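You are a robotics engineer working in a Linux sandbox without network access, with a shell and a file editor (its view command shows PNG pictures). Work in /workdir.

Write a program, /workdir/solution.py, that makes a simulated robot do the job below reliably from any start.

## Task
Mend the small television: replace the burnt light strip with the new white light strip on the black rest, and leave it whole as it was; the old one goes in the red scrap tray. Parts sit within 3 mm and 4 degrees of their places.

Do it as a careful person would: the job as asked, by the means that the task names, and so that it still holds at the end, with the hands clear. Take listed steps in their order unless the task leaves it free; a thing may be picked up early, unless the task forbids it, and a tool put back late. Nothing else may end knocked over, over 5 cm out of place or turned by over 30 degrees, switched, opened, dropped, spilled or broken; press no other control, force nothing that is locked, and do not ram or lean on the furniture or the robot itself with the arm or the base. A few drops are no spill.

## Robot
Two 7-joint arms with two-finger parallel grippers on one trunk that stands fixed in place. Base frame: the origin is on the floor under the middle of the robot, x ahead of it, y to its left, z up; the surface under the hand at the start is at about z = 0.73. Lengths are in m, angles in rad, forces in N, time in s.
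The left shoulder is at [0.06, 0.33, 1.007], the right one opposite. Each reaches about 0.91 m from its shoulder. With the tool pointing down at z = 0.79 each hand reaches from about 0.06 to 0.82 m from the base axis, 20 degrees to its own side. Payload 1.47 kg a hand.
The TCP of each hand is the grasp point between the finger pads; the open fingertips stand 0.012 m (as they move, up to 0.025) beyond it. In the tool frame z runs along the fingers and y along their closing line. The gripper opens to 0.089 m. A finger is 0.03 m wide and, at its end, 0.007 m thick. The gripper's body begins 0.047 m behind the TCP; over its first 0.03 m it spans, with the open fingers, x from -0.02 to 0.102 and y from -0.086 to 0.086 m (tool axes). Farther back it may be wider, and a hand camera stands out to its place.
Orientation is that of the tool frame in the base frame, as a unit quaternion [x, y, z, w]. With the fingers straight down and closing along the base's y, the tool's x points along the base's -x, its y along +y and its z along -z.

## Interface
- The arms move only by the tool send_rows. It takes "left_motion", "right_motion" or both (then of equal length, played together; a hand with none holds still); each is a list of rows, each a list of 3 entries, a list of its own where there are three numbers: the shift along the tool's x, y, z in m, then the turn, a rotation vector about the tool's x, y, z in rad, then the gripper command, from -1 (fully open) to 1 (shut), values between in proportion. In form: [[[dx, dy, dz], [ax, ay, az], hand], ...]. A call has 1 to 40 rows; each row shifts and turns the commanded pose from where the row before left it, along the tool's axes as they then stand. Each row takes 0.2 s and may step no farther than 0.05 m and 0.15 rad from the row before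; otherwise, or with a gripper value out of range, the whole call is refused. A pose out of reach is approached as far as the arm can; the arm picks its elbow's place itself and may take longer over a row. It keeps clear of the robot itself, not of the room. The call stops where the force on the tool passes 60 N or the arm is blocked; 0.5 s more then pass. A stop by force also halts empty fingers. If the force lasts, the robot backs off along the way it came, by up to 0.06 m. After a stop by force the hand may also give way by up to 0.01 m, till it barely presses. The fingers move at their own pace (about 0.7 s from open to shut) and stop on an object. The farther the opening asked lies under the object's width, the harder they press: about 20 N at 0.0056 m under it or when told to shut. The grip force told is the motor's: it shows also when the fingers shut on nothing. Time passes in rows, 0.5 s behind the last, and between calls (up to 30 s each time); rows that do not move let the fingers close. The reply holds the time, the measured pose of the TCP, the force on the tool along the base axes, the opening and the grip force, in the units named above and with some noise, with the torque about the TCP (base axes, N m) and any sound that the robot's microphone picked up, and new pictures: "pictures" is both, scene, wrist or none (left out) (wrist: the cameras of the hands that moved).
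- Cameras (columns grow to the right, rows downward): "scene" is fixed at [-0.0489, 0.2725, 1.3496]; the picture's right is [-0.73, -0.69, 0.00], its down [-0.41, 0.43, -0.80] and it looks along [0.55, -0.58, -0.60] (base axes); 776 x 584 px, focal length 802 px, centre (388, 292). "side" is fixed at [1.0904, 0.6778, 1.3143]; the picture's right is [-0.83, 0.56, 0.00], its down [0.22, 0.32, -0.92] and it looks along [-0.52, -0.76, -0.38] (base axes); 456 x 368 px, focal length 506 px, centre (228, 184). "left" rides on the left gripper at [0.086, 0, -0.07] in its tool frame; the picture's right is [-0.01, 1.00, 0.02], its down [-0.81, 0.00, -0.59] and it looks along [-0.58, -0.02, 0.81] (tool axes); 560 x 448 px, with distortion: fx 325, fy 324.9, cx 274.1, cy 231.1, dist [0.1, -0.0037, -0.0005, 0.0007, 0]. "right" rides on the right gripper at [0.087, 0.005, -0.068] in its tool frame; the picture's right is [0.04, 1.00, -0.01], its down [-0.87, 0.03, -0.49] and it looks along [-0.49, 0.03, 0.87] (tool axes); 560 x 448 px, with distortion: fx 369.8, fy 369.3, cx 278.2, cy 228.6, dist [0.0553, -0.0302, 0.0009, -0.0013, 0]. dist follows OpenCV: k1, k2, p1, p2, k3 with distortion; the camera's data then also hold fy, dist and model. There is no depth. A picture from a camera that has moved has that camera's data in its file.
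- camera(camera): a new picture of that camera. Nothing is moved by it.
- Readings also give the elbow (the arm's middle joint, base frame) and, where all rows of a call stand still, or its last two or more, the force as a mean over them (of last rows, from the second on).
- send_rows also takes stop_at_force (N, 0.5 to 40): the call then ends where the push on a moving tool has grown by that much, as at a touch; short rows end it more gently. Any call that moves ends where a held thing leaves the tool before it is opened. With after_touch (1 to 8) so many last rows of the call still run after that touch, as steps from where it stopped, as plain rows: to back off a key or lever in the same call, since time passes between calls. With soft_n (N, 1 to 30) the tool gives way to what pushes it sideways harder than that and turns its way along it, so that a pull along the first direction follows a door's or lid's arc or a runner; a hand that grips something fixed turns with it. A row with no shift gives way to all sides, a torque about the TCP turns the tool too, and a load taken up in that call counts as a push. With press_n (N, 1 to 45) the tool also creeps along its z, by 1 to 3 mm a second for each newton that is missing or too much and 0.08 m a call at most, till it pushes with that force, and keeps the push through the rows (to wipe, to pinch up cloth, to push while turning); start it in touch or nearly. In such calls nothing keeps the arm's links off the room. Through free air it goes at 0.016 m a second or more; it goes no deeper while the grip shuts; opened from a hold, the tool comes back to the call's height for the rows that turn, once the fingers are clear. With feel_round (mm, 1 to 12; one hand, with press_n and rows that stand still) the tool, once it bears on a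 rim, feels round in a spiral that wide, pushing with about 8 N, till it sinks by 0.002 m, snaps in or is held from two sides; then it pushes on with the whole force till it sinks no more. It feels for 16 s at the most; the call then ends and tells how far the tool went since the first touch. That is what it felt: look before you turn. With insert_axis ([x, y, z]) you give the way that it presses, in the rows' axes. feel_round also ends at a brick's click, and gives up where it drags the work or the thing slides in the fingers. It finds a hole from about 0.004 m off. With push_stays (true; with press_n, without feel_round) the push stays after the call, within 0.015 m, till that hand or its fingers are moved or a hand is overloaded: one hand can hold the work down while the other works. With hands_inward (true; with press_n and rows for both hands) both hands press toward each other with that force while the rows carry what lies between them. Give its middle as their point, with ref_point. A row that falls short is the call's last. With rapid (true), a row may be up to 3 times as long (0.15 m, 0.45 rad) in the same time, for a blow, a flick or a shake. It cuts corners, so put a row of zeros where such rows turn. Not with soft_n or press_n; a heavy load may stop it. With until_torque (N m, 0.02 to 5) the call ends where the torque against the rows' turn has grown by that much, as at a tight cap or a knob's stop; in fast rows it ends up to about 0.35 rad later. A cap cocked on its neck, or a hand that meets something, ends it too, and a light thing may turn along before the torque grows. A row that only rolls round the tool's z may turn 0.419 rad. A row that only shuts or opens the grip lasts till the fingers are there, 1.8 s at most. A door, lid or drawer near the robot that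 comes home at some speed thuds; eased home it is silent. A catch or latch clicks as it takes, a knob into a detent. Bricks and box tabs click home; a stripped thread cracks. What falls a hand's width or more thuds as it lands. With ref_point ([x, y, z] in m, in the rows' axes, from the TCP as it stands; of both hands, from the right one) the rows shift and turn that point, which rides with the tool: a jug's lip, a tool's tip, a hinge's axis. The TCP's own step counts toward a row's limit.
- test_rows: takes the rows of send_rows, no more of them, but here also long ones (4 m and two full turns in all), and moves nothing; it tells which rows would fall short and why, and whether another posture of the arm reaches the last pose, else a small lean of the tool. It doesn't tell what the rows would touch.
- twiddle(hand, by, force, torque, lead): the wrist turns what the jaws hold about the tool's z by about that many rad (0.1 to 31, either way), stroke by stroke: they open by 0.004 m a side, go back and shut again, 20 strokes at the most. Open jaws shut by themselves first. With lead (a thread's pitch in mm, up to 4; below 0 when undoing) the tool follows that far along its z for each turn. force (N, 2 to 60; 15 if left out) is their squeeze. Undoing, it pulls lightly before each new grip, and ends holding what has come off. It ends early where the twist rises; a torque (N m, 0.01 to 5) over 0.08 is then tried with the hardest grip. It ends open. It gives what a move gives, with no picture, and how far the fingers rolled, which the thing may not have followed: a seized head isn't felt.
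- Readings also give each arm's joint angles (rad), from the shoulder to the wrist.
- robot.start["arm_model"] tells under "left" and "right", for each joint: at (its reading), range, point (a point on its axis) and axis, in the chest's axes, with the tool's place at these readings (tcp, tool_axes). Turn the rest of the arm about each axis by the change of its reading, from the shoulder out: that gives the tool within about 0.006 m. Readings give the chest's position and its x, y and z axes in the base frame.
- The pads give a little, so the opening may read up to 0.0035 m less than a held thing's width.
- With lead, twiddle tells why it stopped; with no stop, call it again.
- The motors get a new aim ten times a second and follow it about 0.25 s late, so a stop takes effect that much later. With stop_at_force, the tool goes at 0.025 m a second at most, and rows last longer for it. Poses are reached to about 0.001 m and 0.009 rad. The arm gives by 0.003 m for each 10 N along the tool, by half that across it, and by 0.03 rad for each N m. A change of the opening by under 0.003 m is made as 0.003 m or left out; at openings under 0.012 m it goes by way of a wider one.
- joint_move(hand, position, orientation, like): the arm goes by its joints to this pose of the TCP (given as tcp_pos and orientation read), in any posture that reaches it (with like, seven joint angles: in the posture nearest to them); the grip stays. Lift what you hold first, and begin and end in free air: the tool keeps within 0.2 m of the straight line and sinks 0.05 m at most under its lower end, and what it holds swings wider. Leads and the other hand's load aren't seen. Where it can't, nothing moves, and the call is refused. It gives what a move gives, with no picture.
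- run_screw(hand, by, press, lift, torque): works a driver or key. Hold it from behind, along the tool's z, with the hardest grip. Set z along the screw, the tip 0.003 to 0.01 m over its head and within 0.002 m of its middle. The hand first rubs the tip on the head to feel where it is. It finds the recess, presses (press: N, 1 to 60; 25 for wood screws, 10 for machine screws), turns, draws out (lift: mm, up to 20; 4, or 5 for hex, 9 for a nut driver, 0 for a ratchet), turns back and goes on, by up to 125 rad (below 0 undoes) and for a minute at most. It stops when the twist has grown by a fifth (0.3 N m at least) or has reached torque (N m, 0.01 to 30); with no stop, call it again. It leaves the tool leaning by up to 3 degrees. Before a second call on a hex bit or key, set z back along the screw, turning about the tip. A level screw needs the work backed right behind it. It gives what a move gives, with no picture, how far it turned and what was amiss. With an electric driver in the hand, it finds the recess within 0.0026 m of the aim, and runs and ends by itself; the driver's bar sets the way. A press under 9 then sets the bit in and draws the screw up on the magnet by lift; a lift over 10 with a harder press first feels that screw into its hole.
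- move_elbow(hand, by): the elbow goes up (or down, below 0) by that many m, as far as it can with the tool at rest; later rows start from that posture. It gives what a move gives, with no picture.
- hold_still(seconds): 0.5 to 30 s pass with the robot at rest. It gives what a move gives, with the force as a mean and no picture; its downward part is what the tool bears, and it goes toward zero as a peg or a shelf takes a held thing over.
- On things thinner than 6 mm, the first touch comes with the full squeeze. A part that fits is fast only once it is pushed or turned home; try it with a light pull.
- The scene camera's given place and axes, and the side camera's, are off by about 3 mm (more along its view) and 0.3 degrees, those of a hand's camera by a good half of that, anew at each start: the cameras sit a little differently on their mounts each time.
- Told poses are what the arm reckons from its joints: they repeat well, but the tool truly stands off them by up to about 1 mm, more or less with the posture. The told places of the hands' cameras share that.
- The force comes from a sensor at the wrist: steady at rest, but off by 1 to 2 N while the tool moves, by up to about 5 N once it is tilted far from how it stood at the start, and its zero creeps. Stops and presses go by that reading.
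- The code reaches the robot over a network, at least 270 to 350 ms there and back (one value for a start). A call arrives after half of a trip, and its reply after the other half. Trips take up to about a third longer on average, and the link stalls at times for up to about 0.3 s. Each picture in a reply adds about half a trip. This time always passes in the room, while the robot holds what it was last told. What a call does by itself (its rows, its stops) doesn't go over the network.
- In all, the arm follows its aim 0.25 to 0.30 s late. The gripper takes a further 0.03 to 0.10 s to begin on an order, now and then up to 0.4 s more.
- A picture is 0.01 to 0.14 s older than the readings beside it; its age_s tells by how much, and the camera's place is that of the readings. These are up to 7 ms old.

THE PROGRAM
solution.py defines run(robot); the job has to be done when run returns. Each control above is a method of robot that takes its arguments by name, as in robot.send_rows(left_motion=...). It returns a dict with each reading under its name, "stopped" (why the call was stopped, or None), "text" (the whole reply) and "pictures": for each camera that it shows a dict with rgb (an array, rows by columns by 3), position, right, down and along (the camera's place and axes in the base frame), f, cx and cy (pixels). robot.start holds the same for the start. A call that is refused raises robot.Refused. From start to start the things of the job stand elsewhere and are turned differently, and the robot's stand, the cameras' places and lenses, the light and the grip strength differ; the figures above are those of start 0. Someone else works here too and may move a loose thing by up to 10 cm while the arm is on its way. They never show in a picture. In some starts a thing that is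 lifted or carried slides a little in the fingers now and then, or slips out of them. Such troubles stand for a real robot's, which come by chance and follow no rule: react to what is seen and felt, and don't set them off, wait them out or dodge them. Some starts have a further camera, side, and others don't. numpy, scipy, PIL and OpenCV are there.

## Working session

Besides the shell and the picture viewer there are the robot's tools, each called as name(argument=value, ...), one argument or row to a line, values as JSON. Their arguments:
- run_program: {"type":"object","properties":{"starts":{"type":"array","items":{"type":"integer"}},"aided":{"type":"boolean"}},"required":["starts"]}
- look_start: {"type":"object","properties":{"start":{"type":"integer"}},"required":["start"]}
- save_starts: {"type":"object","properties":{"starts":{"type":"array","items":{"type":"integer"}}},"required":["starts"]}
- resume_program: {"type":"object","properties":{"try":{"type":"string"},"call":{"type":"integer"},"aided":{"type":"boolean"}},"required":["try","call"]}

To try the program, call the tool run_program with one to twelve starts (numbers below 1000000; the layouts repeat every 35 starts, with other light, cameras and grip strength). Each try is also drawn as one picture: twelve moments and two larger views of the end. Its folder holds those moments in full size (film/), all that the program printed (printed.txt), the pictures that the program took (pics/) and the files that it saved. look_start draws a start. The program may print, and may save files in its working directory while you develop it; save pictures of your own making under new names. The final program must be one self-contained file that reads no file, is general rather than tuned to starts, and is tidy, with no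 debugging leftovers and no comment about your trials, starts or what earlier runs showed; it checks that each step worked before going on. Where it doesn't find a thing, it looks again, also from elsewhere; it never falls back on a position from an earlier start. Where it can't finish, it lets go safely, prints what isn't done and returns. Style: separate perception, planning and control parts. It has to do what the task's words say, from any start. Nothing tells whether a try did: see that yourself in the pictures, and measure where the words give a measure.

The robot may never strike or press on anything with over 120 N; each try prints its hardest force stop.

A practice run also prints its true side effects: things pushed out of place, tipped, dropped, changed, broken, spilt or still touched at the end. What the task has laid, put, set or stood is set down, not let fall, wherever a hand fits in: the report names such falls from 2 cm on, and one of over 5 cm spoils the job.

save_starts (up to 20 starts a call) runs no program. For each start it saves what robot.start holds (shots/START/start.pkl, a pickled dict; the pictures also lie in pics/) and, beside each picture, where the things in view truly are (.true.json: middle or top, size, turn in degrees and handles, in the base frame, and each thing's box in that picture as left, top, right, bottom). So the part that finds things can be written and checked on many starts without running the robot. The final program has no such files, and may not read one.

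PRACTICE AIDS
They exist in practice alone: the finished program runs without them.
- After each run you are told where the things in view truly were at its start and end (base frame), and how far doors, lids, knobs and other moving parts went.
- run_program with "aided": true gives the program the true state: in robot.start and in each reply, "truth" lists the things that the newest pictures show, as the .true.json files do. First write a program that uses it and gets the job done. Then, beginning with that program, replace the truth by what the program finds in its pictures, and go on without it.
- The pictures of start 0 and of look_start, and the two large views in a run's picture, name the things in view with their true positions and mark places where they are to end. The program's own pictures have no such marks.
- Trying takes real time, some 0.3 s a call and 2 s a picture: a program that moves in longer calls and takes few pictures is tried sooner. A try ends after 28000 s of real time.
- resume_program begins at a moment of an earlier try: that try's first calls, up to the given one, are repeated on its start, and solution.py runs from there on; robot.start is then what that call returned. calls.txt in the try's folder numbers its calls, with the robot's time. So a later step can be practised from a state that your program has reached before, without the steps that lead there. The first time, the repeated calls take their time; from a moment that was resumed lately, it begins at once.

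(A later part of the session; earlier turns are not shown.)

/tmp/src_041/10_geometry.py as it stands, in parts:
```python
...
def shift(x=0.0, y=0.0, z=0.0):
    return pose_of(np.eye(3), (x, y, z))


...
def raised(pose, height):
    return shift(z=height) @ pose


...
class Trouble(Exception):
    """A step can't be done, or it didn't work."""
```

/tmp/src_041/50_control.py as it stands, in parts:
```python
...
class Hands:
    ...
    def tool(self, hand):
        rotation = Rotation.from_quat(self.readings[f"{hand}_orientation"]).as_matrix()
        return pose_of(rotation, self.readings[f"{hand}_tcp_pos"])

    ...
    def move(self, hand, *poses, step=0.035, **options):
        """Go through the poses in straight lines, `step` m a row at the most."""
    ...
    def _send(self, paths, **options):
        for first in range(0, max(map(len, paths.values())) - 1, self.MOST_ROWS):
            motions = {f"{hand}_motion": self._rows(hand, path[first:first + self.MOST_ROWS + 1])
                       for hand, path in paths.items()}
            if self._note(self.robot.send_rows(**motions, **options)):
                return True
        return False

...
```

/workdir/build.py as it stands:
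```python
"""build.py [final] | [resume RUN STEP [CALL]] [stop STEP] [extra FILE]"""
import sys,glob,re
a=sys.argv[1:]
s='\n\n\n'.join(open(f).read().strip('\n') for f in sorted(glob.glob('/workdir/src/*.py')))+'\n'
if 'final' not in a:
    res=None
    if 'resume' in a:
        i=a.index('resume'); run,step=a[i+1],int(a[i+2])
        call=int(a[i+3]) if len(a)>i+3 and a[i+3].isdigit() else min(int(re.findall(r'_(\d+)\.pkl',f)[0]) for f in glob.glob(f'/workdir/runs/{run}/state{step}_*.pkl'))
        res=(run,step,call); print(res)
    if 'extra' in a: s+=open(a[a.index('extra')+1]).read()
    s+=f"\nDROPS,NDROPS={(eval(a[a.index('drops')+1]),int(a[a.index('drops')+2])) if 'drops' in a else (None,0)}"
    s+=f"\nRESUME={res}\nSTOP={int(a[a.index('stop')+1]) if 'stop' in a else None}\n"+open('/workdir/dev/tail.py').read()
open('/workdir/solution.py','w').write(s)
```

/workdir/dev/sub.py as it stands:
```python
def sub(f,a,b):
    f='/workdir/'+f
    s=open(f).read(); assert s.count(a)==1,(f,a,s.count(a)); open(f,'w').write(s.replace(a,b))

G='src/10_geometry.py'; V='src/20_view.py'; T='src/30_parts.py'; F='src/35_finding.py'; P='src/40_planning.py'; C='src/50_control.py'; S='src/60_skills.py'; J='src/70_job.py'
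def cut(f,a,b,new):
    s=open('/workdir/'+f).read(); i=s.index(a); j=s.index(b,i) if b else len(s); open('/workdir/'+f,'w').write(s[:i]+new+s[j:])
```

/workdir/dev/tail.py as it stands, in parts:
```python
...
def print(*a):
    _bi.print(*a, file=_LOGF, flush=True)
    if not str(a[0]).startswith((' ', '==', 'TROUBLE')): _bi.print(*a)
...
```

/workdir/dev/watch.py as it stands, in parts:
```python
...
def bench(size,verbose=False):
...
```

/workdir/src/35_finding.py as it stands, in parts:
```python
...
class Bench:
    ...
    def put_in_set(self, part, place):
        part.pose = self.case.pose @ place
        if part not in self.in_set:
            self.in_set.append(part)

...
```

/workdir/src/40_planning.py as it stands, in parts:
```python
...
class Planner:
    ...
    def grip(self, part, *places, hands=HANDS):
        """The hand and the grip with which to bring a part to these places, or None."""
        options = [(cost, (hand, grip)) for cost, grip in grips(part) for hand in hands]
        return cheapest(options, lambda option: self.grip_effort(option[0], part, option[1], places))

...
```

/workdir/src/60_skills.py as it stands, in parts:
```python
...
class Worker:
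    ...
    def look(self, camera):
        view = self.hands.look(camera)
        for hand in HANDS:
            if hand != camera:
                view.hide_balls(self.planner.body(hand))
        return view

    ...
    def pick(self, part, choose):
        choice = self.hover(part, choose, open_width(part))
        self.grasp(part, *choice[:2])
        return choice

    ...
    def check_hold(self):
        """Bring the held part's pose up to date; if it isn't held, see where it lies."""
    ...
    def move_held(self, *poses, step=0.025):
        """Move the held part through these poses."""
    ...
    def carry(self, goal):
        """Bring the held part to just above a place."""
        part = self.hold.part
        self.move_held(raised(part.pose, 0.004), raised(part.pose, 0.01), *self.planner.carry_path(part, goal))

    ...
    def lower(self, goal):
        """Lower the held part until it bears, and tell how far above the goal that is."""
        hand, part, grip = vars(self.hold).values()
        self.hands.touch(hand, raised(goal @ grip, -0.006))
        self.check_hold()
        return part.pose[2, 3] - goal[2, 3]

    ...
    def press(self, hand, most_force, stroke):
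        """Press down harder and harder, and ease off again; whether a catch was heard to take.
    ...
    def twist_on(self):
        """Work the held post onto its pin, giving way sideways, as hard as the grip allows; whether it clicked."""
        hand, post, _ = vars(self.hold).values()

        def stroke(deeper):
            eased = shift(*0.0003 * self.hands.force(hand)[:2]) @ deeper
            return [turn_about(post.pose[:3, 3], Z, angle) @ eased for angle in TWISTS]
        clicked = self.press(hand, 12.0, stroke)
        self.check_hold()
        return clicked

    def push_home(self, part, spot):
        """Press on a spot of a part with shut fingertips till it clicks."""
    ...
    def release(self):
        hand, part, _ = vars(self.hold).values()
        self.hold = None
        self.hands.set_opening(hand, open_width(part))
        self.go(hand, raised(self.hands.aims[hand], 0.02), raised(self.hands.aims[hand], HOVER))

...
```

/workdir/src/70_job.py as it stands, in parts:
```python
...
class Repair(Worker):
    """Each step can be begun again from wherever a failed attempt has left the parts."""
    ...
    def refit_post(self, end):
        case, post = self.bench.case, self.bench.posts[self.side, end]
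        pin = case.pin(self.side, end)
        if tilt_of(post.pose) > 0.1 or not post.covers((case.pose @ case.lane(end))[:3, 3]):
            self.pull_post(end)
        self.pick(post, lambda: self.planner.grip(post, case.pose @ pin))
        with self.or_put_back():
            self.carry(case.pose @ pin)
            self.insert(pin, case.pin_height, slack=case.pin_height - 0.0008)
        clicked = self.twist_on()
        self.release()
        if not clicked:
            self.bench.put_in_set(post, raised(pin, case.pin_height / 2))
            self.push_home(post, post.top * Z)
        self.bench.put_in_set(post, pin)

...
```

```bash
cd /workdir && grep -n "== step 10" -A140 runs/042_start52/log.txt | cut -c1-170 | head -100; echo; cat runs/043_start52/log.txt | cut -c1-170 | tail -60
```

```text
304:== step 10 press on the second post: call 214 t464 cpu 35
305-  215 send_ r4 t466 p[0.6795, -0.1823, 0.841] F[0.1, 0.0, 0.4] w0.0275 q3=0.08 q7=-1.16 
306-  216 look right
307-     saw case [ 0.6911 -0.1034  0.7773] [-8.1  0.  -0. ] size 0.9961 n98 1.00 moved [-0.1 -0.6  0.3] ERR [ 0.1 -0.4  0.4] -0.1
308-     saw post [ 0.6792 -0.1824  0.7516] [-8.1 -0.  -0. ] size 0.9961 n38 1.00 moved [-0.4 -0.2 -0. ] ERR [ 0.2 -0.4  0.7] 0.9
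309-  217 send_ r2 t468 p[0.679, -0.1822, 0.7975] F[0.2, 0.0, 0.2] w0.0275 q3=0.08 q7=-1.16 
310-  218 send_ r12 t472 p[0.6789, -0.1824, 0.7797] F[0.2, 0.1, 0.3] w0.0275 q3=0.08 q7=-1.16 
311-  219 send_ r2 t473 p[0.679, -0.1825, 0.7802] F[0.13, -0.02, 0.53] w0.0140 q3=0.08 q7=-1.16 
312-  220 send_ r6 t475 p[0.7219, -0.1533, 0.7952] F[0.2, -0.1, 0.4] w0.0140 q3=0.08 q7=-1.13 
313-  221 send_ r1 t476 p[0.7232, -0.1532, 0.7924] F[0.0, 0.0, 0.4] w0.0140 q3=0.08 q7=-1.13 
314-  222 send_ r11 t478 p[0.7237, -0.153, 0.7888] F[-0.2, -0.1, 1.4] w0.0140 q3=0.08 q7=-1.13 ['touch']
315-     short post 6.8
316-  223 send_ r2 t480 p[0.7224, -0.1532, 0.7922] F[0.0, 0.1, 0.1] w0.0140 q3=0.08 q7=-1.13 
317-  224 send_ r1 t481 p[0.7246, -0.1533, 0.7921] F[0.1, 0.0, 0.0] w0.0140 q3=0.08 q7=-1.13 
318-  225 send_ r11 t482 p[0.7249, -0.1534, 0.7891] F[0.1, 0.0, 0.6] w0.0140 q3=0.08 q7=-1.13 ['touch']
319-     short post 7.1
320-  226 send_ r2 t484 p[0.7246, -0.1532, 0.7928] F[0.0, 0.2, 0.0] w0.0140 q3=0.08 q7=-1.13 
321-  227 send_ r1 t485 p[0.7203, -0.1525, 0.7919] F[0.4, -0.3, 0.2] w0.0140 q3=0.08 q7=-1.13 
322-  228 send_ r11 t487 p[0.7209, -0.1525, 0.7884] F[0.4, 0.0, 1.4] w0.0140 q3=0.08 q7=-1.13 ['touch']
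323-     short post 6.4
324-  229 send_ r21 t492 p[0.7206, -0.1525, 0.7881] F[0.09, 0.28, 3.7] w0.0140 q3=0.10 q7=-1.14 
325-  230 send_ r21 t497 p[0.7205, -0.1527, 0.7877] F[0.13, -0.22, 4.74] w0.0140 q3=0.10 q7=-1.12 
326-  231 send_ r21 t502 p[0.7214, -0.1524, 0.7873] F[1.32, -0.08, 6.4] w0.0140 q3=0.12 q7=-1.12 
327-  232 send_ r21 t507 p[0.7229, -0.1526, 0.787] F[-0.03, -0.08, 9.18] w0.0140 q3=0.08 q7=-1.14 
328-  233 send_ r21 t512 p[0.7227, -0.1528, 0.7868] F[-1.37, -0.23, 10.51] w0.0140 q3=0.09 q7=-1.13 
329-  234 send_ r21 t518 p[0.7222, -0.153, 0.7861] F[-2.84, -0.72, 13.13] w0.0140 q3=0.11 q7=-1.13 
330-  235 send_ r21 t523 p[0.7221, -0.1528, 0.7863] F[-0.06, -0.82, 12.19] w0.0140 q3=0.11 q7=-1.12 
331-  236 send_ r21 t528 p[0.7221, -0.1529, 0.7862] F[0.01, -0.49, 12.26] w0.0140 q3=0.09 q7=-1.13 
332-  237 send_ r21 t533 p[0.722, -0.153, 0.7863] F[0.44, 0.63, 11.91] w0.0140 q3=0.10 q7=-1.13 
333-  238 send_ r21 t538 p[0.7222, -0.1529, 0.7862] F[-0.56, -0.71, 12.3] w0.0140 q3=0.11 q7=-1.12 
334-  239 send_ r21 t543 p[0.7218, -0.153, 0.7862] F[-0.06, -0.42, 12.22] w0.0140 q3=0.12 q7=-1.12 
335-  240 send_ r21 t548 p[0.7218, -0.1533, 0.7862] F[0.31, 0.77, 11.91] w0.0140 q3=0.10 q7=-1.13 
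336-  241 send_ r21 t553 p[0.7219, -0.1533, 0.7864] F[0.16, 0.0, 11.99] w0.0140 q3=0.11 q7=-1.12 
337-  242 send_ r21 t558 p[0.7219, -0.1534, 0.7864] F[0.67, 0.35, 11.73] w0.0140 q3=0.12 q7=-1.12 
338-  243 send_ r21 t564 p[0.722, -0.1536, 0.7864] F[0.55, 0.77, 11.66] w0.0140 q3=0.10 q7=-1.14 
339-  244 send_ r21 t569 p[0.7222, -0.1531, 0.7864] F[-0.02, 0.14, 12.06] w0.0140 q3=0.10 q7=-1.12 
340-  245 send_ r21 t574 p[0.722, -0.1531, 0.7864] F[-0.19, -0.6, 12.12] w0.0140 q3=0.12 q7=-1.11 
341-  246 send_ r21 t579 p[0.7223, -0.1532, 0.7864] F[0.22, 0.71, 11.61] w0.0140 q3=0.09 q7=-1.13 
342-  247 send_ r6 t581 p[0.7204, -0.1534, 0.7878] F[1.57, 0.84, 2.83] w0.0140 q3=0.09 q7=-1.13 
343-  248 send_ r21 t586 p[0.7197, -0.1536, 0.7907] F[0.27, 0.02, 0.04] w0.0140 q3=0.10 q7=-1.13 
344-  249 send_ r21 t591 p[0.7204, -0.1535, 0.7921] F[0.06, -0.02, -0.09] w0.0140 q3=0.11 q7=-1.12 
345-  250 send_ r6 t593 p[0.679, -0.1823, 0.7947] F[0.2, 0.4, -0.3] w0.0140 q3=0.09 q7=-1.16 
346-  251 send_ r1 t594 p[0.6792, -0.1837, 0.795] F[0.0, -0.1, -0.1] w0.0140 q3=0.09 q7=-1.16 
347-  252 send_ r15 t598 p[0.6798, -0.1833, 0.7801] F[0.4, 0.1, 0.3] w0.0140 q3=0.09 q7=-1.16 ['touch']
348-     short post 0.3
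349-  253 send_ r2 t599 p[0.6787, -0.1829, 0.7801] F[0.33, 0.04, 0.07] w0.0280 q3=0.09 q7=-1.15 
350-  254 send_ r3 t601 p[0.6784, -0.1839, 0.8394] F[-0.2, -0.1, -0.5] w0.0280 q3=0.10 q7=-1.16 
351-  255 look right
352-     saw post [ 0.6801 -0.1836  0.7512] [-8.1  0.1  0. ] size 0.9961 n38 1.00 moved [ 1.  -1.2  0. ] ERR [ 0.1 -0.6  0.4] -0.1
353-TROUBLE press on the second post -> it doesn't click
354-Couldn't press on the second post: it doesn't click.
355-  256 send_ r2 t603 p[0.6786, -0.1843, 0.8859] F[0.5, -0.1, 0.1] w0.0280 q3=0.11 q7=-1.16 
356-  257 joint r t605 p[0.3592, -0.3093, 1.0798] F[0.1, -0.1, -0.1] w0.0280 q3=-0.03 q7=-1.56 
357:== step 10 press on the second post: call 257 t605 cpu 35
358-  258 joint r t608 p[0.6803, -0.1837, 0.8848] F[0.4, 0.2, -0.1] w0.0280 q3=-0.01 q7=-1.99 
359-  259 send_ r2 t609 p[0.6804, -0.1837, 0.8409] F[0.2, 0.0, 0.0] w0.0280 q3=-0.01 q7=-1.98 
360-  260 look right
361-     saw case [ 0.6909 -0.1031  0.7775] [-8.  0.  0.] size 0.9961 n107 1.00 moved [-0.1  0.3  0.2] ERR [-0.1 -0.1  0.6] -0.0
362-     saw post [ 0.6799 -0.1833  0.7512] [-8.1  0.1  0. ] size 0.9961 n38 1.00 moved [-0.2  0.3 -0. ] ERR [-0.1 -0.3  0.4] -0.1
363-  261 send_ r2 t611 p[0.6799, -0.1835, 0.7966] F[0.0, -0.2, -0.1] w0.0280 q3=0.00 q7=-1.98 
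364-  262 send_ r12 t614 p[0.68, -0.1834, 0.7789] F[0.2, -0.1, 0.1] w0.0280 q3=0.00 q7=-1.98 
365-  263 send_ r2 t616 p[0.6802, -0.1834, 0.7791] F[0.07, -0.05, 0.16] w0.0140 q3=0.00 q7=-1.98 
366-  264 send_ r6 t618 p[0.7216, -0.1524, 0.7951] F[0.5, -0.3, -0.1] w0.0140 q3=0.01 q7=-1.94 
367-  265 send_ r1 t619 p[0.7226, -0.153, 0.7911] F[0.3, -0.1, 0.2] w0.0140 q3=0.01 q7=-1.96 
368-  266 send_ r11 t621 p[0.7232, -0.1531, 0.7876] F[0.4, -0.2, 1.4] w0.0140 q3=0.01 q7=-1.95 ['touch']
369-     short post 6.2
370-  267 send_ r21 t626 p[0.723, -0.1531, 0.7872] F[-0.16, 0.09, 3.61] w0.0140 q3=0.04 q7=-1.94 
371-  268 send_ r21 t632 p[0.7229, -0.1526, 0.7866] F[0.02, -0.52, 4.34] w0.0140 q3=0.03 q7=-1.95 
372-  269 send_ r21 t636 p[0.7239, -0.1534, 0.786] F[-1.38, -1.2, 7.24] w0.0140 q3=0.05 q7=-1.94 
373-  270 send_ r21 t642 p[0.7235, -0.1536, 0.7857] F[-0.42, 0.23, 8.75] w0.0140 q3=0.04 q7=-1.94 
374-  271 send_ r21 t647 p[0.7231, -0.1532, 0.7857] F[-1.04, -0.31, 10.11] w0.0140 q3=0.03 q7=-1.95 
375-  272 send_ r21 t652 p[0.7229, -0.1533, 0.7854] F[-2.97, -0.65, 13.04] w0.0140 q3=0.01 q7=-1.95 
376-  273 send_ r21 t657 p[0.723, -0.1534, 0.7854] F[-2.5, 0.41, 12.64] w0.0140 q3=0.04 q7=-1.94 
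377-  274 send_ r21 t662 p[0.7228, -0.1535, 0.7855] F[0.57, 0.25, 11.36] w0.0140 q3=0.02 q7=-1.95 
378-  275 send_ r21 t667 p[0.7229, -0.1534, 0.7855] F[0.37, 0.56, 11.61] w0.0140 q3=0.05 q7=-1.94 
379-  276 send_ r21 t672 p[0.7229, -0.1531, 0.7855] F[-0.46, -0.41, 11.9] w0.0140 q3=0.03 q7=-1.94 
380-  277 send_ r21 t677 p[0.7228, -0.1533, 0.7855] F[0.1, 0.3, 11.52] w0.0140 q3=0.01 q7=-1.96 
381-  278 send_ r21 t682 p[0.7229, -0.1533, 0.7855] F[0.29, 0.61, 11.55] w0.0140 q3=0.04 q7=-1.94 
382-  279 send_ r21 t687 p[0.7229, -0.1531, 0.7855] F[-0.79, -0.34, 11.97] w0.0140 q3=0.03 q7=-1.94 
383-  280 send_ r21 t692 p[0.7223, -0.1533, 0.7852] F[-0.06, 0.23, 11.62] w0.0140 q3=0.02 q7=-1.95 
384-  281 send_ r21 t697 p[0.7227, -0.1535, 0.7852] F[0.09, 0.1, 11.35] w0.0140 q3=0.05 q7=-1.94 
385-  282 send_ r21 t702 p[0.7229, -0.1537, 0.7853] F[-0.3, 0.12, 11.89] w0.0140 q3=0.04 q7=-1.95 
386-  283 send_ r21 t708 p[0.7226, -0.1537, 0.7853] F[0.38, 0.54, 11.44] w0.0140 q3=0.04 q7=-1.95 
387-  284 send_ r21 t713 p[0.7226, -0.1535, 0.7853] F[-0.02, 0.0, 11.42] w0.0140 q3=0.02 q7=-1.96 
388-  285 send_ r6 t715 p[0.7228, -0.1536, 0.7861] F[-0.04, 0.4, 2.79] w0.0140 q3=0.02 q7=-1.96 
389-  286 send_ r21 t720 p[0.7228, -0.1543, 0.7898] F[-0.14, -0.14, -0.15] w0.0140 q3=0.05 q7=-1.94 
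390-  287 send_ r21 t725 p[0.723, -0.1547, 0.7909] F[0.0, -0.1, -0.16] w0.0140 q3=0.03 q7=-1.94 
391-  288 send_ r6 t727 p[0.6808, -0.1851, 0.7942] F[0.0, 0.1, -0.2] w0.0140 q3=0.04 q7=-1.97 
392-  289 send_ r1 t728 p[0.6807, -0.1839, 0.7938] F[0.1, 0.0, 0.0] w0.0140 q3=0.04 q7=-1.97 
393-  290 send_ r14 t732 p[0.6806, -0.184, 0.7788] F[0.0, 0.0, 0.3] w0.0140 q3=0.04 q7=-1.96 ['touch']
394-     short post -0.5
395-  291 send_ r2 t733 p[0.6806, -0.184, 0.7788] F[-0.08, -0.12, 0.03] w0.0280 q3=0.04 q7=-1.96 
396-  292 send_ r3 t735 p[0.6801, -0.1844, 0.8395] F[0.1, 0.0, 0.2] w0.0280 q3=0.04 q7=-1.96 
397-  293 look right
398-     saw post [ 0.6804 -0.1838  0.7514] [-8.2  0.1 -0. ] size 0.9961 n38 1.00 moved [ 0.5 -0.4  0. ] ERR [-0.6  0.2  0.6] -0.2
399-TROUBLE press on the second post -> it doesn't click
400-Couldn't press on the second post: it doesn't click.
401-  294 send_ r2 t736 p[0.6799, -0.185, 0.8851] F[0.3, -0.4, -0.1] w0.0280 q3=0.05 q7=-1.96 
402-  295 joint r t739 p[0.3587, -0.3088, 1.0808] F[0.1, 0.0, 0.0] w0.0280 q3=-0.01 q7=-1.56 
403:== step 10 press on the second post: call 295 t739 cpu 36

  266 send_ r6 t554 p[0.7214, -0.1523, 0.7948] F[0.2, 0.0, -0.1] w0.0140 q3=0.02 q7=-1.95 
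  267 send_ r1 t555 p[0.7228, -0.1524, 0.793] F[0.1, 0.1, 0.2] w0.0140 q3=0.01 q7=-1.94 
  268 send_ r11 t557 p[0.7233, -0.1521, 0.7885] F[0.2, 0.0, 0.9] w0.0140 q3=0.01 q7=-1.94 ['touch']
     short post 6.3
  269 send_ r2 t559 p[0.7227, -0.153, 0.7928] F[0.2, 0.3, -0.2] w0.0140 q3=0.01 q7=-1.94 
  270 send_ r1 t560 p[0.7237, -0.1533, 0.7917] F[0.2, 0.3, 0.2] w0.0140 q3=0.02 q7=-1.96 
  271 send_ r11 t562 p[0.7246, -0.153, 0.7885] F[0.3, 0.2, 0.9] w0.0140 q3=0.02 q7=-1.96 ['touch']
     short post 6.3
  272 send_ r2 t563 p[0.7244, -0.153, 0.7925] F[0.2, 0.2, -0.1] w0.0140 q3=0.02 q7=-1.96 
  273 send_ r1 t564 p[0.7197, -0.1525, 0.7922] F[0.3, 0.0, 0.0] w0.0140 q3=0.01 q7=-1.94 
  274 send_ r11 t566 p[0.721, -0.1517, 0.7884] F[0.9, -0.2, 1.3] w0.0140 q3=0.02 q7=-1.94 ['touch']
     short post 6.2
  275 send_ r2 t568 p[0.7198, -0.1523, 0.7919] F[0.0, 0.4, 0.0] w0.0140 q3=0.02 q7=-1.94 
  276 send_ r1 t569 p[0.722, -0.1505, 0.792] F[0.0, 0.6, 0.0] w0.0140 q3=0.02 q7=-1.94 
  277 send_ r11 t571 p[0.7234, -0.1506, 0.7891] F[0.3, 0.1, 0.6] w0.0140 q3=0.02 q7=-1.94 ['touch']
     short post 6.9
  278 send_ r2 t573 p[0.7231, -0.1504, 0.792] F[-0.1, 0.0, 0.1] w0.0140 q3=0.03 q7=-1.94 
  279 send_ r1 t574 p[0.7219, -0.1548, 0.7915] F[-0.1, 0.0, 0.3] w0.0140 q3=0.03 q7=-1.95 
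  280 send_ r11 t576 p[0.7228, -0.1546, 0.7884] F[0.3, 0.0, 1.1] w0.0140 q3=0.02 q7=-1.95 ['touch']
     short post 6.2
  281 send_ r21 t581 p[0.7227, -0.1546, 0.788] F[-0.11, -0.41, 3.84] w0.0140 q3=0.05 q7=-1.94 
  282 send_ r21 t586 p[0.7225, -0.1548, 0.7874] F[0.72, 0.71, 3.99] w0.0140 q3=0.04 q7=-1.94 
  283 send_ r21 t591 p[0.7237, -0.1537, 0.7872] F[0.32, 0.85, 6.37] w0.0140 q3=0.06 q7=-1.94 
  284 send_ r21 t596 p[0.7233, -0.1534, 0.7869] F[-1.68, 0.35, 9.22] w0.0140 q3=0.05 q7=-1.94 
  285 send_ r21 t601 p[0.7232, -0.1533, 0.7867] F[-3.17, -0.13, 10.73] w0.0140 q3=0.04 q7=-1.95 
  286 send_ r21 t606 p[0.7227, -0.153, 0.7862] F[-2.05, -0.01, 12.61] w0.0140 q3=0.06 q7=-1.93 
  287 send_ r6 t608 p[0.7223, -0.1533, 0.7875] F[0.77, 0.41, 2.86] w0.0140 q3=0.06 q7=-1.93 
  288 send_ r2 t610 p[0.7221, -0.1544, 0.7859] F[0.16, -0.02, 0.63] w0.0280 q3=0.06 q7=-1.93 
  289 send_ r3 t612 p[0.722, -0.1544, 0.8461] F[-0.1, 0.1, 0.0] w0.0280 q3=0.03 q7=-1.95 
  290 send_ r2 t613 p[0.7219, -0.1543, 0.8458] F[0.04, 0.03, -0.05] w0.0000 q3=0.03 q7=-1.95 
  291 send_ r1 t615 p[0.7219, -0.1521, 0.8595] F[0.2, 0.0, 0.2] w0.0000 q3=0.03 q7=-1.95 
  292 look right
     saw case [ 0.6915 -0.1027  0.7777] [-8.1 -0.   0. ] size 0.9961 n128 0.97 moved [0.6 0.4 0.4] ERR [0.5 0.3 0.8] -0.1
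     MISSED post [ 0.7227 -0.1524  0.757 ] [-8.1  0.   0. ] size 0.9961 n0 0.00 moved [0. 0. 0.] ERR [ 7.7 11.6  7.1] -54.1
     MISSED post [ 0.7159 -0.1617  0.7518] [-8.1  0.   0. ] size 0.9961 n14 0.29 moved [-0.5  1.   0. ] ERR [0.9 2.3 2. ] -54.1
  293 send_ r1 t617 p[0.7224, -0.1523, 0.8852] F[0.0, -0.1, 0.2] w0.0000 q3=0.03 q7=-1.95 
  294 joint r t621 p[0.6492, -0.1078, 0.9334] F[0.4, -0.2, 0.1] w0.0000 q3=-0.01 q7=0.53 
  295 look right
     saw case [ 0.6907 -0.1034  0.7779] [-8.2 -0.   0. ] size 0.9961 n203 0.99 moved [-0.8 -0.7  0.2] ERR [-0.3 -0.4  1. ] -0.2
  296 send_ r4 t624 p[0.639, -0.1646, 0.8353] F[-0.1, -0.1, 0.0] w0.0000 q3=-0.04 q7=0.48 
  297 look right
  298 send_ r2 t626 p[0.639, -0.1647, 0.8876] F[0.2, -0.1, -0.3] w0.0000 q3=-0.02 q7=0.45 
  299 joint r t628 p[0.7139, -0.168, 0.8886] F[-0.4, -1.0, 0.1] w0.0000 q3=0.02 q7=1.44 
  300 send_ r1 t629 p[0.713, -0.1682, 0.8663] F[0.1, -0.3, 0.0] w0.0000 q3=0.03 q7=1.41 
  301 look right
TROUBLE press on the second post -> no hand can get at the post
Couldn't press on the second post: no hand can get at the post.
  302 send_ r1 t632 p[0.7135, -0.1681, 0.8892] F[0.4, -0.5, 0.1] w0.0000 q3=0.02 q7=1.44 
  303 joint r t634 p[0.3588, -0.3086, 1.0802] F[0.0, -0.2, 0.2] w0.0000 q3=0.01 q7=1.56 
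== step 10 press on the second post: call 303 t634 cpu 5
TROUBLE press on the second post -> no hand can stand the post up again
Couldn't press on the second post: no hand can stand the post up again.
== step 10 press on the second post: call 303 t634 cpu 8
TROUBLE press on the second post -> no hand can stand the post up again
Couldn't press on the second post: no hand can stand the post up again.
== step 10 press on the second post: call 303 t634 cpu 11
TROUBLE press on the second post -> no hand can stand the post up again
Couldn't press on the second post: no hand can stand the post up again.
Not done: press on the second post; put back the diffuser; put back the screen; click the screen home
END call 303 t634 cpu 13
```

```bash
cd /workdir && for r in 037 039 040 041 042; do for d in runs/${r}_*; do echo -n "$(basename $d): "; awk '/== step 9 /{p=1} /== step 11 /{p=0} p' $d/log.txt | grep -E "short|snap|== step" | awk '/short/{printf "%s ", $NF} /snap/{printf "SNAP "} /== step/{printf "| "}'; echo; done; done
```

```text
037_start10: | 3.7 SNAP | 4.4 SNAP 
037_start11: 
037_start12: 
037_start13: | 4.9 SNAP | 5.1 SNAP 
037_start14: | 4.7 SNAP | 5.1 SNAP 
037_start15: | 2.1 SNAP | 4.0 SNAP 
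037_start16: | 5.2 SNAP | 5.2 SNAP 
037_start17: | 4.6 SNAP | 5.2 SNAP 
037_start5: | 4.2 SNAP | 3.4 SNAP 
037_start6: | 6.8 6.7 6.5 6.5 5.3 SNAP | 5.4 SNAP 
037_start8: | 4.1 SNAP | 5.3 SNAP 
037_start9: | 4.9 SNAP | 4.4 SNAP 
039_start11: | 3.7 SNAP | 3.3 SNAP 
039_start12: | 5.3 SNAP | 5.0 SNAP 
039_start15: 
039_start18: | 7.4 7.3 7.3 7.2 7.1 7.1 7.1 7.0 6.9 -0.3 | 7.3 7.4 7.4 7.2 3.4 SNAP | 4.2 SNAP 
039_start19: | 4.4 SNAP | 4.3 SNAP 
039_start20: | 3.9 SNAP | SNAP -0.3 
039_start21: | 5.3 SNAP | 4.9 SNAP 
039_start22: | 1.1 SNAP | 3.4 SNAP 
039_start23: | 2.7 SNAP | 3.2 SNAP 
039_start24: | 3.9 SNAP | 3.7 SNAP 
039_start25: | 7.3 7.4 7.2 7.1 2.7 SNAP | 3.4 SNAP 
039_start26: | 5.3 SNAP | 3.9 SNAP 
040_start15: | 2.1 SNAP | 4.1 SNAP 
040_start18: | 3.4 SNAP | 3.1 SNAP 
040_start25: | 3.8 SNAP | 2.9 SNAP 
040_start27: | 4.3 SNAP | 3.3 SNAP 
040_start28: | 4.7 SNAP | 5.4 SNAP 
040_start29: 
040_start30: | 4.3 SNAP | 4.7 SNAP 
040_start31: 
040_start32: | 3.7 SNAP | 4.4 SNAP 
040_start33: | 3.8 SNAP | 3.5 SNAP 
040_start34: | 6.1 SNAP | 6.1 -0.1 | 4.0 SNAP 
040_start4321: | SNAP 0.9 | 1.6 SNAP 
041_start29: | 5.9 6.4 5.9 6.1 6.6 6.7 6.8 6.4 5.9 -0.2 | 6.4 6.0 5.8 SNAP | 5.6 SNAP 
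041_start31: 
041_start36: | 2.5 SNAP | | | | | 
041_start37: | 4.1 SNAP | | 5.3 SNAP 
041_start38: | | 4.2 SNAP | 3.9 SNAP 
041_start39: | 5.9 6.3 5.7 SNAP | 5.9 6.7 6.0 5.8 6.7 6.5 6.8 7.0 5.8 SNAP 
041_start40: 
041_start41: | 3.8 SNAP | 2.8 SNAP 
041_start42: | 5.7 SNAP | 4.9 SNAP 
041_start43: 
041_start45: | 4.8 SNAP | 5.8 SNAP 
041_start46: 
042_start38: 
042_start43: | | | | | 
042_start48: | | -1.2 7.6 8.7 6.7 -0.1 | | 0.5 1.1 4.5 SNAP | 3.6 SNAP 
042_start51: | | -0.9 3.9 SNAP | | -0.9 3.6 SNAP 
042_start52: | 5.6 SNAP | 6.8 7.1 6.4 0.3 | 6.2 -0.5 | 6.2 6.3 6.3 6.3 6.2 6.8 7.0 6.7 7.0 6.0 0.2 | 6.2 6.3 6.3 6.1 0.2 | 5.7 0.1 
042_start54: | 3.9 SNAP | | 5.0 SNAP 
042_start55: 
042_start56: 
```

```bash
cd /workdir && python - <<'E'
exec(open('dev/sub.py').read())
sub(S,"clicked = self.press(hand, 12.0, stroke)\n        self.check_hold()\n        return clicked\n","clicked = self.press(hand, 35.0, stroke)\n        self.check_hold()\n        if not clicked:\n            raise Trouble(\"the post doesn't click\")\n")
sub(S,'giving way sideways, as hard as the grip allows; whether it clicked."""','giving way sideways, till it clicks."""')
sub(J,"""        clicked = self.twist_on()
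        self.release()
        if not clicked:
            self.bench.put_in_set(post, raised(pin, case.pin_height / 2))
            self.push_home(post, post.top * Z)
""","""            self.twist_on()
        self.release()
""")
E
python build.py resume 042_start52 10 stop 11; awk '/== step 6 /{p=1} /== step 7 /{p=0} p' runs/042_start52/log.txt | cut -c1-150; awk '/== step 10 /{p=1} /== step 11 /{p=0} p' runs/040_start34/log.txt | cut -c1-150 | head -70
```

```text
('042_start52', 10, 214)
== step 6 pull the second post: call 118 t263 cpu 27
  119 send_ r4 t265 p[0.7215, -0.1515, 0.8418] F[-0.2, 0.5, 0.2] w0.0275 q3=-0.09 q7=1.94 
  120 look right
     saw case [ 0.6915 -0.1029  0.777 ] [-8.3 -0.  -0. ] size 0.9961 n139 1.00 moved [ 0.2 -0.4 -0.1] ERR [-0.5  0.1  0.1] -0.3
     saw post [ 0.7226 -0.1531  0.7538] [-8.3 -0.  -0. ] size 0.9961 n38 1.00 moved [ 0.  -0.4 -0. ] ERR [-0.4 -0.1  1. ] -0.3
  121 send_ r2 t267 p[0.7224, -0.1534, 0.8005] F[-0.1, 0.1, 0.4] w0.0280 q3=-0.09 q7=1.93 
  122 send_ r13 t271 p[0.7224, -0.1538, 0.7813] F[0.1, 0.1, 0.2] w0.0275 q3=-0.09 q7=1.93 
  123 send_ r2 t272 p[0.7223, -0.1535, 0.7816] F[0.14, 0.02, 0.33] w0.0140 q3=-0.10 q7=1.94 
  124 send_ r21 t277 p[0.7223, -0.1539, 0.7849] F[0.26, 0.25, -4.96] w0.0140 q3=-0.11 q7=1.93 
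  125 send_ r21 t282 p[0.7227, -0.1533, 0.7885] F[0.08, 0.21, 1.61] w0.0140 q3=-0.12 q7=1.93 ['heard: pop']
DROP post 5 6
  126 send_ r5 t285 p[0.6946, -0.1717, 0.7943] F[0.0, 0.2, 0.2] w0.0140 q3=-0.09 q7=1.92 
  127 send_ r3 t286 p[0.6804, -0.1821, 0.7939] F[-0.22, -0.16, -0.06] w0.0280 q3=-0.09 q7=1.91 
  128 send_ r3 t288 p[0.6805, -0.1814, 0.8536] F[0.1, 0.0, 0.0] w0.0280 q3=-0.10 q7=1.91 
  129 send_ r1 t290 p[0.6802, -0.1816, 0.8848] F[-0.2, 0.0, -0.1] w0.0280 q3=-0.11 q7=1.91 
  130 joint r t292 p[0.6499, -0.108, 0.9328] F[0.0, 0.1, 0.1] w0.0280 q3=0.04 q7=0.55 
  131 look right
     saw case [ 0.6902 -0.1031  0.7776] [-8.2 -0.  -0. ] size 0.9961 n201 1.00 moved [-1.3 -0.2  0.6] ERR [-0.8 -0.1  0.7] -0.2
  132 send_ r4 t295 p[0.6174, -0.1726, 0.8357] F[-0.2, 0.3, 0.2] w0.0280 q3=-0.01 q7=0.53 
  133 look right
  134 send_ r2 t297 p[0.6178, -0.173, 0.8889] F[0.1, 0.2, 0.3] w0.0280 q3=0.02 q7=0.48 
  135 joint r t299 p[0.6729, -0.1733, 0.8882] F[0.0, -0.1, 0.0] w0.0280 q3=0.06 q7=0.24 
  136 send_ r1 t301 p[0.6723, -0.1732, 0.8651] F[-0.3, -0.1, 0.1] w0.0280 q3=-0.01 q7=0.22 
  137 look right
TROUBLE pull the second post -> the post isn't between the fingers
Couldn't pull the second post: the post isn't between the fingers.
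  138 send_ r1 t304 p[0.672, -0.173, 0.8877] F[-0.1, 0.0, -0.1] w0.0280 q3=-0.00 q7=0.22 
  139 joint r t307 p[0.359, -0.3085, 1.0796] F[-0.1, -0.1, 0.0] w0.0280 q3=-0.00 q7=0.01 
== step 6 pull the second post: call 139 t307 cpu 29
  140 joint r t310 p[0.6933, -0.1715, 0.886] F[0.1, 0.1, 0.0] w0.0280 q3=0.01 q7=-0.78 
  141 send_ r2 t312 p[0.6934, -0.1718, 0.8415] F[-0.1, -0.6, 0.4] w0.0280 q3=0.01 q7=-0.78 
  142 look right
     saw case [ 0.691  -0.103   0.7775] [-8.2 -0.  -0. ] size 0.9961 n109 1.00 moved [ 0.8  0.1 -0.2] ERR [0.  0.  0.5] -0.2
     saw post [ 0.6943 -0.1709  0.7523] [-8.4 -0.  -0. ] size 0.9961 n38 1.00 moved [ 0.6  0.5 -0. ] ERR [0.3 0.1 1.4] -0.4
  143 send_ r2 t314 p[0.6942, -0.171, 0.7987] F[-0.2, 0.0, -0.1] w0.0280 q3=0.01 q7=-0.78 
  144 send_ r12 t317 p[0.6937, -0.1711, 0.7799] F[-0.1, 0.2, 0.2] w0.0280 q3=0.01 q7=-0.78 
  145 send_ r2 t318 p[0.6937, -0.1711, 0.7807] F[-0.04, 0.18, 0.27] w0.0135 q3=0.01 q7=-0.78 
  146 send_ r21 t324 p[0.6936, -0.171, 0.7851] F[-0.07, 0.04, 0.06] w0.0135 q3=0.03 q7=-0.77 
  147 send_ r4 t325 p[0.6798, -0.1822, 0.7951] F[0.1, 0.0, 0.3] w0.0135 q3=0.03 q7=-0.79 
  148 send_ r1 t326 p[0.6797, -0.1821, 0.7948] F[0.1, -0.2, 0.1] w0.0135 q3=0.03 q7=-0.79 
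  149 send_ r14 t330 p[0.68, -0.1822, 0.7808] F[0.1, 0.2, 0.6] w0.0135 q3=0.03 q7=-0.79 ['touch']
     short post 0.8
  150 send_ r2 t331 p[0.6792, -0.182, 0.7808] F[0.04, 0.13, 0.31] w0.0275 q3=0.03 q7=-0.78 
  151 send_ r3 t334 p[0.6806, -0.1813, 0.8409] F[0.1, 0.0, 0.0] w0.0275 q3=0.04 q7=-0.78 
  152 look right
     saw post [ 0.6795 -0.1823  0.7516] [-8.2 -0.  -0. ] size 0.9961 n38 1.00 moved [-0.2 -0.4 -0. ] ERR [-0.5 -0.3  0.7] 0.8
  153 look right
     saw case [ 0.6911 -0.1035  0.7774] [-8.2 -0.  -0. ] size 0.9961 n109 1.00 moved [ 0.1 -0.5 -0.1] ERR [ 0.1 -0.5  0.4] -0.2
== step 10 press on the second post: call 153 t337 cpu 28
  154 send_ l4 t339 p[0.6493, -0.05, 0.8222] F[0.7, -0.5, 0.5] w0.0291 q3=-0.07 q7=2.33 
  155 look left
     saw case [0.6306 0.0327 0.7603] [12.4 -0.   0. ] size 1.0424 n99 1.00 moved [ 0.2 -0.2  0.1] ERR [-0.4 -1.3 -0.6] 0.4
     saw post [ 0.6495 -0.0491  0.733 ] [12.5 -0.  -0. ] size 1.0424 n38 1.00 moved [-0.2 -0.1 -0. ] ERR [ 0.5 -1.1 -0.4] -0.5
  156 send_ l2 t341 p[0.6504, -0.0488, 0.778] F[-0.2, -0.8, -0.3] w0.0291 q3=-0.07 q7=2.34 
  157 send_ l12 t344 p[0.6498, -0.0494, 0.762] F[0.0, -0.4, 0.3] w0.0291 q3=-0.07 q7=2.34 
  158 send_ l2 t346 p[0.65, -0.0498, 0.7634] F[-0.2, -0.54, 1.02] w0.0143 q3=-0.07 q7=2.33 
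  159 send_ l6 t348 p[0.602, -0.0213, 0.7787] F[-0.3, -0.4, -0.2] w0.0143 q3=-0.03 q7=2.35 
  160 send_ l1 t349 p[0.6026, -0.0212, 0.776] F[0.2, -0.5, -0.4] w0.0143 q3=-0.03 q7=2.34 
  161 send_ l11 t351 p[0.6033, -0.022, 0.7717] F[0.2, -0.5, 1.2] w0.0143 q3=-0.03 q7=2.34 ['touch']
     short post 6.1
  162 send_ l21 t356 p[0.6029, -0.0222, 0.7706] F[0.43, -1.17, 3.02] w0.0143 q3=-0.04 q7=2.33 
  163 send_ l21 t362 p[0.6028, -0.0224, 0.7701] F[0.44, -0.42, 4.65] w0.0143 q3=-0.03 q7=2.34 
  164 send_ l21 t366 p[0.6021, -0.0228, 0.7694] F[-1.47, 0.03, 6.18] w0.0143 q3=-0.05 q7=2.34 
  165 send_ l21 t372 p[0.602, -0.023, 0.7689] F[-1.28, 0.44, 8.46] w0.0143 q3=-0.03 q7=2.34 
  166 send_ l21 t377 p[0.602, -0.0231, 0.7676] F[-1.43, -0.69, 8.34] w0.0143 q3=-0.04 q7=2.33 
  167 send_ l21 t382 p[0.602, -0.024, 0.7653] F[0.46, -1.87, 7.42] w0.0139 q3=-0.03 q7=2.34 
  168 send_ l21 t387 p[0.6019, -0.0242, 0.7646] F[-1.02, -0.44, 9.26] w0.0143 q3=-0.05 q7=2.33 
  169 send_ l6 t389 p[0.602, -0.0242, 0.7646] F[0.66, -3.14, 1.33] w0.0143 q3=-0.05 q7=2.33 
  170 send_ l21 t394 p[0.6028, -0.0218, 0.7691] F[0.03, -0.43, -0.46] w0.0143 q3=-0.04 q7=2.33 
  171 send_ l6 t396 p[0.6499, -0.0496, 0.7784] F[0.0, -0.5, -0.5] w0.0143 q3=-0.04 q7=2.35 
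  172 send_ l1 t397 p[0.6497, -0.0497, 0.7785] F[0.2, -0.7, -0.2] w0.0143 q3=-0.04 q7=2.35 
  173 send_ l16 t401 p[0.6501, -0.0493, 0.7616] F[0.3, -0.8, 0.0] w0.0143 q3=-0.04 q7=2.34 ['touch']
     short post -0.1
  174 send_ l2 t402 p[0.6501, -0.0493, 0.7615] F[0.08, -0.75, -0.12] w0.0291 q3=-0.04 q7=2.34 
  175 send_ l3 t404 p[0.6499, -0.0493, 0.8209] F[0.1, -0.2, -0.8] w0.0291 q3=-0.05 q7=2.34 
  176 look left
     saw post [ 0.6495 -0.046   0.7313] [12.6  0.1  0.1] size 1.0424 n38 1.00 moved [-0.1  3.1  0. ] ERR [ 0.5 -2.1 -2.1] -20.4
TROUBLE press on the second post -> it doesn't click
Couldn't press on the second post: it doesn't click.
  177 send_ l2 t406 p[0.6499, -0.0495, 0.8668] F[0.1, -0.4, -0.5] w0.0291 q3=-0.05 q7=2.35 
  178 joint l t409 p[0.3581, 0.3588, 1.0622] F[0.1, -0.1, -0.1] w0.0291 q3=0.01 q7=1.56 
  179 send_ r2 t410 p[0.5014, -0.2825, 0.8704] F[0.0, 0.2, -0.2] w0.0301 q3=-0.06 q7=-0.55 
  180 joint r t412 p[0.3581, -0.3008, 1.0617] F[-0.1, 0.3, -0.2] w0.0301 q3=0.00 q7=-0.00 
== step 10 press on the second post: call 180 t412 cpu 28
  181 joint r t416 p[0.6497, -0.0464, 0.8673] F[-0.2, 0.2, -0.4] w0.0301 q3=-0.01 q7=-1.35 
  182 send_ r2 t417 p[0.6494, -0.0466, 0.8205] F[-0.1, 0.1, 0.4] w0.0301 q3=0.00 q7=-1.35 
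  183 look right
     saw case [0.6307 0.0348 0.7605] [12. -0.  0.] size 1.0424 n100 1.00 moved [0.1 2.1 0.3] ERR [ 0.7 -0.2 -0.3] 0.0
     saw post [ 0.65   -0.046   0.7313] [12.6  0.1  0.1] size 1.0424 n38 1.00 moved [0.5 0.  0. ] ERR [ 1.  -2.  -2.1] -20.4
  184 send_ r2 t420 p[0.6501, -0.0453, 0.7776] F[0.0, 0.5, -0.5] w0.0301 q3=0.01 q7=-1.34 
  185 send_ r12 t423 p[0.6501, -0.0456, 0.7596] F[-0.2, 0.1, -0.2] w0.0301 q3=0.01 q7=-1.33 
  186 send_ r2 t424 p[0.65, -0.0456, 0.7597] F[0.0, 0.29, -0.08] w0.0143 q3=0.00 q7=-1.33 
  187 send_ r6 t426 p[0.602, -0.0197, 0.7765] F[0.1, 0.3, -0.3] w0.0143 q3=0.02 q7=-1.25 
  188 send_ r1 t428 p[0.6019, -0.019, 0.7735] F[0.0, 0.3, -0.3] w0.0143 q3=0.02 q7=-1.24 
  189 send_ r11 t430 p[0.6026, -0.0184, 0.7679] F[-0.3, -0.1, 0.7] w0.0143 q3=0.02 q7=-1.24 ['touch']
     short post 4.0
  190 send_ r21 t435 p[0.6024, -0.019, 0.7674] F[-0.01, 0.4, 3.09] w0.0143 q3=0.04 q7=-1.24 
  191 send_ r21 t440 p[0.6024, -0.0193, 0.7663] F[-2.54, -1.57, 5.79] w0.0143 q3=0.04 q7=-1.23 
  192 send_ r21 t445 p[0.6018, -0.0196, 0.7659] F[-2.01, -1.56, 7.02] w0.0143 q3=0.04 q7=-1.24 
  193 send_ r21 t450 p[0.6017, -0.02, 0.7655] F[-3.43, -1.68, 9.68] w0.0143 q3=0.03 q7=-1.24 
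  194 send_ r21 t455 p[0.6016, -0.0199, 0.7641] F[-1.94, -1.53, 10.38] w0.0143 q3=0.02 q7=-1.25 
  195 send_ r21 t460 p[0.6015, -0.02, 0.7636] F[-0.87, -0.18, 10.88] w0.0143 q3=0.05 q7=-1.24 
  196 send_ r21 t466 p[0.6016, -0.0198, 0.7606] F[-0.12, 0.74, 8.73] w0.0143 q3=0.04 q7=-1.24 ['heard: snap']
  197 send_ r6 t468 p[0.6017, -0.0196, 0.7606] F[0.22, -1.13, 0.69] w0.0143 q3=0.04 q7=-1.24 
  198 send_ r2 t469 p[0.602, -0.0188, 0.7603] F[-0.01, -0.17, -0.11] w0.0291 q3=0.04 q7=-1.24 
  199 send_ r3 t470 p[0.6012, -0.0195, 0.8199] F[-0.2, 0.1, -0.6] w0.0291 q3=0.05 q7=-1.24 
```

resume_program(
  try="042_start52",
  call=214,
  aided=true,
)

```text
start 52: the program ran to its end; ended at 561 s after 39 calls; force stops 0; side effects: none; picture: runs/044_start52/film.png
truly, at the start (base frame, m): small television case middle [0.692, -0.104, 0.758], turned -98.0 degrees; white light strip middle [0.522, 0.042, 0.753], turned 71.0 degrees; silver-framed screen middle [0.692, -0.104, 0.785], turned -98.0 degrees; scrap top [0.477, -0.319, 0.743], turned -98.0 degrees; black rest middle [0.533, 0.019, 0.745], turned -98.0 degrees; red scrap tray middle [0.477, -0.319, 0.75], turned -98.0 degrees
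truly, at the end (base frame, m): small television case middle [0.69, -0.104, 0.758], turned -98.0 degrees; white light strip middle [0.728, -0.109, 0.755], turned 81.0 degrees; white light strip middle [0.652, -0.098, 0.755], turned -98.0 degrees; white diffuser panel middle [0.734, 0.212, 0.776], turned -24.0 degrees; silver-framed screen middle [0.737, 0.213, 0.753], turned -24.0 degrees; blue support post middle [0.734, -0.065, 0.762], turned -99.0 degrees; blue support post middle [0.721, -0.154, 0.761], turned -95.0 degrees; blue support post middle [0.659, -0.054, 0.762], turned -98.0 degrees; blue support post middle [0.645, -0.143, 0.762], turned -98.0 degrees; burnt light strip middle [0.477, -0.319, 0.747], turned -98.0 degrees; scrap top [0.477, -0.318, 0.743], turned -98.0 degrees; backlight leaflet middle [0.934, -0.17, 0.865], turned -86.0 degrees; black rest middle [0.533, 0.019, 0.745], turned -98.0 degrees; red scrap tray middle [0.477, -0.318, 0.75], turned -98.0 degrees
END call 253 t561 cpu 1
```

```bash
cd /workdir && cut -c1-150 runs/044_start52/log.txt | tail -32
```

```text
     short post 6.4
  229 send_ r2 t489 p[0.7197, -0.1522, 0.7932] F[0.1, -0.1, 0.0] w0.0140 q3=0.08 q7=-1.12 
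  230 send_ r1 t490 p[0.722, -0.151, 0.7918] F[0.1, 0.0, 0.0] w0.0140 q3=0.09 q7=-1.13 
  231 send_ r11 t492 p[0.7231, -0.1514, 0.7891] F[0.4, 0.0, 0.9] w0.0140 q3=0.09 q7=-1.14 ['touch']
     short post 6.8
  232 send_ r2 t493 p[0.7229, -0.1514, 0.7932] F[0.2, 0.0, 0.1] w0.0140 q3=0.09 q7=-1.13 
  233 send_ r1 t494 p[0.7222, -0.1545, 0.7919] F[0.2, 0.0, 0.0] w0.0140 q3=0.08 q7=-1.13 
  234 send_ r11 t496 p[0.7229, -0.1547, 0.789] F[0.3, 0.1, 1.2] w0.0140 q3=0.08 q7=-1.13 ['touch']
     short post 6.8
  235 send_ r2 t498 p[0.7219, -0.1548, 0.7925] F[-0.1, 0.0, -0.1] w0.0140 q3=0.08 q7=-1.13 
  236 send_ r1 t499 p[0.7241, -0.1519, 0.7922] F[-0.4, 0.0, 0.2] w0.0140 q3=0.09 q7=-1.13 
  237 send_ r11 t501 p[0.7246, -0.1514, 0.7895] F[0.1, 0.2, 0.6] w0.0140 q3=0.09 q7=-1.13 ['touch']
     short post 7.3
  238 send_ r2 t502 p[0.7245, -0.1513, 0.7932] F[0.0, -0.1, 0.0] w0.0140 q3=0.09 q7=-1.13 
  239 send_ r2 t503 p[0.72, -0.1552, 0.7924] F[0.0, -0.2, 0.0] w0.0140 q3=0.08 q7=-1.13 
  240 send_ r11 t505 p[0.7204, -0.1549, 0.7888] F[1.5, 0.1, 1.3] w0.0140 q3=0.09 q7=-1.13 ['touch']
     short post 6.6
  241 send_ r21 t510 p[0.721, -0.1543, 0.7882] F[-0.34, 0.51, 3.88] w0.0140 q3=0.10 q7=-1.13 
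  242 send_ r21 t516 p[0.7215, -0.1544, 0.7877] F[0.52, 0.25, 4.61] w0.0140 q3=0.11 q7=-1.13 
  243 send_ r21 t520 p[0.7224, -0.154, 0.7874] F[0.84, -0.05, 6.65] w0.0140 q3=0.12 q7=-1.12 
  244 send_ r21 t526 p[0.7228, -0.1537, 0.787] F[-1.44, 0.81, 9.48] w0.0140 q3=0.09 q7=-1.13 
  245 send_ r21 t531 p[0.7227, -0.1536, 0.7869] F[-2.29, 0.53, 11.11] w0.0140 q3=0.10 q7=-1.13 
  246 send_ r21 t536 p[0.7224, -0.1536, 0.7865] F[-1.65, 0.02, 13.01] w0.0140 q3=0.11 q7=-1.12 
  247 send_ r21 t541 p[0.7221, -0.1535, 0.7851] F[-2.62, -0.39, 14.51] w0.0140 q3=0.12 q7=-1.12 
  248 send_ r21 t546 p[0.722, -0.1536, 0.7849] F[-1.5, -0.21, 14.7] w0.0140 q3=0.09 q7=-1.13 
  249 send_ r21 t551 p[0.7224, -0.1535, 0.7845] F[-2.83, 0.56, 17.3] w0.0140 q3=0.10 q7=-1.13 
  250 send_ r21 t556 p[0.7222, -0.1534, 0.7813] F[-1.64, 0.49, 15.96] w0.0140 q3=0.11 q7=-1.12 ['heard: snap']
  251 send_ r6 t558 p[0.7205, -0.1545, 0.7812] F[2.02, 1.68, 0.79] w0.0140 q3=0.11 q7=-1.11 
  252 send_ r2 t560 p[0.7203, -0.1548, 0.7809] F[0.45, 0.69, 0.2] w0.0285 q3=0.11 q7=-1.11 
  253 send_ r3 t561 p[0.7195, -0.1547, 0.8406] F[0.0, 0.0, -0.2] w0.0280 q3=0.12 q7=-1.12 
== step 11 put back the diffuser: call 253 t561 cpu 1
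END call 253 t561 cpu 1
```

```bash
cd /workdir && cat > /tmp/x.py <<'E'

def _refit(self, end):
    case, post = self.bench.case, self.bench.posts[self.side, end]
    pin = case.pin(self.side, end)
    hand, _ = self.pick(post, lambda: self.planner.grip(post, case.pose @ pin))
    self.carry(case.pose @ pin)
    for off in ((0, 0), (0.003, 0), (0, 0.003), (-0.0025, -0.0025), (0, -0.004), (0,0)):
        aim = case.pose @ pin @ shift(*off)
        print('OFF', off, (aim @ self.hold.grip)[:3, 3])
        self.move_held(raised(aim, 0.011), step=0.005)
        self.lower(aim)
        self.hands._send({hand: [self.hands.aims[hand]] * 4}, press_n=8, feel_round=5)
        print('  ', [l for l in self.hands.readings['text'].split('\n') if not l.startswith(('left_', 'right_', 'chest'))], self.hands.readings['stopped'], [k for k in self.hands.readings if not k.startswith(('left', 'right'))])
        self.hands.aims[hand] = self.hands.tool(hand)
        self.hands.move(hand, raised(self.hands.aims[hand], 0.015))
        self.hands.aims[hand] = self.hands.tool(hand)
        self.look(hand)
Repair.refit_post = _refit
E
python build.py resume 042_start52 10 stop 11 extra /tmp/x.py
```

```text
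('042_start52', 10, 214)
```

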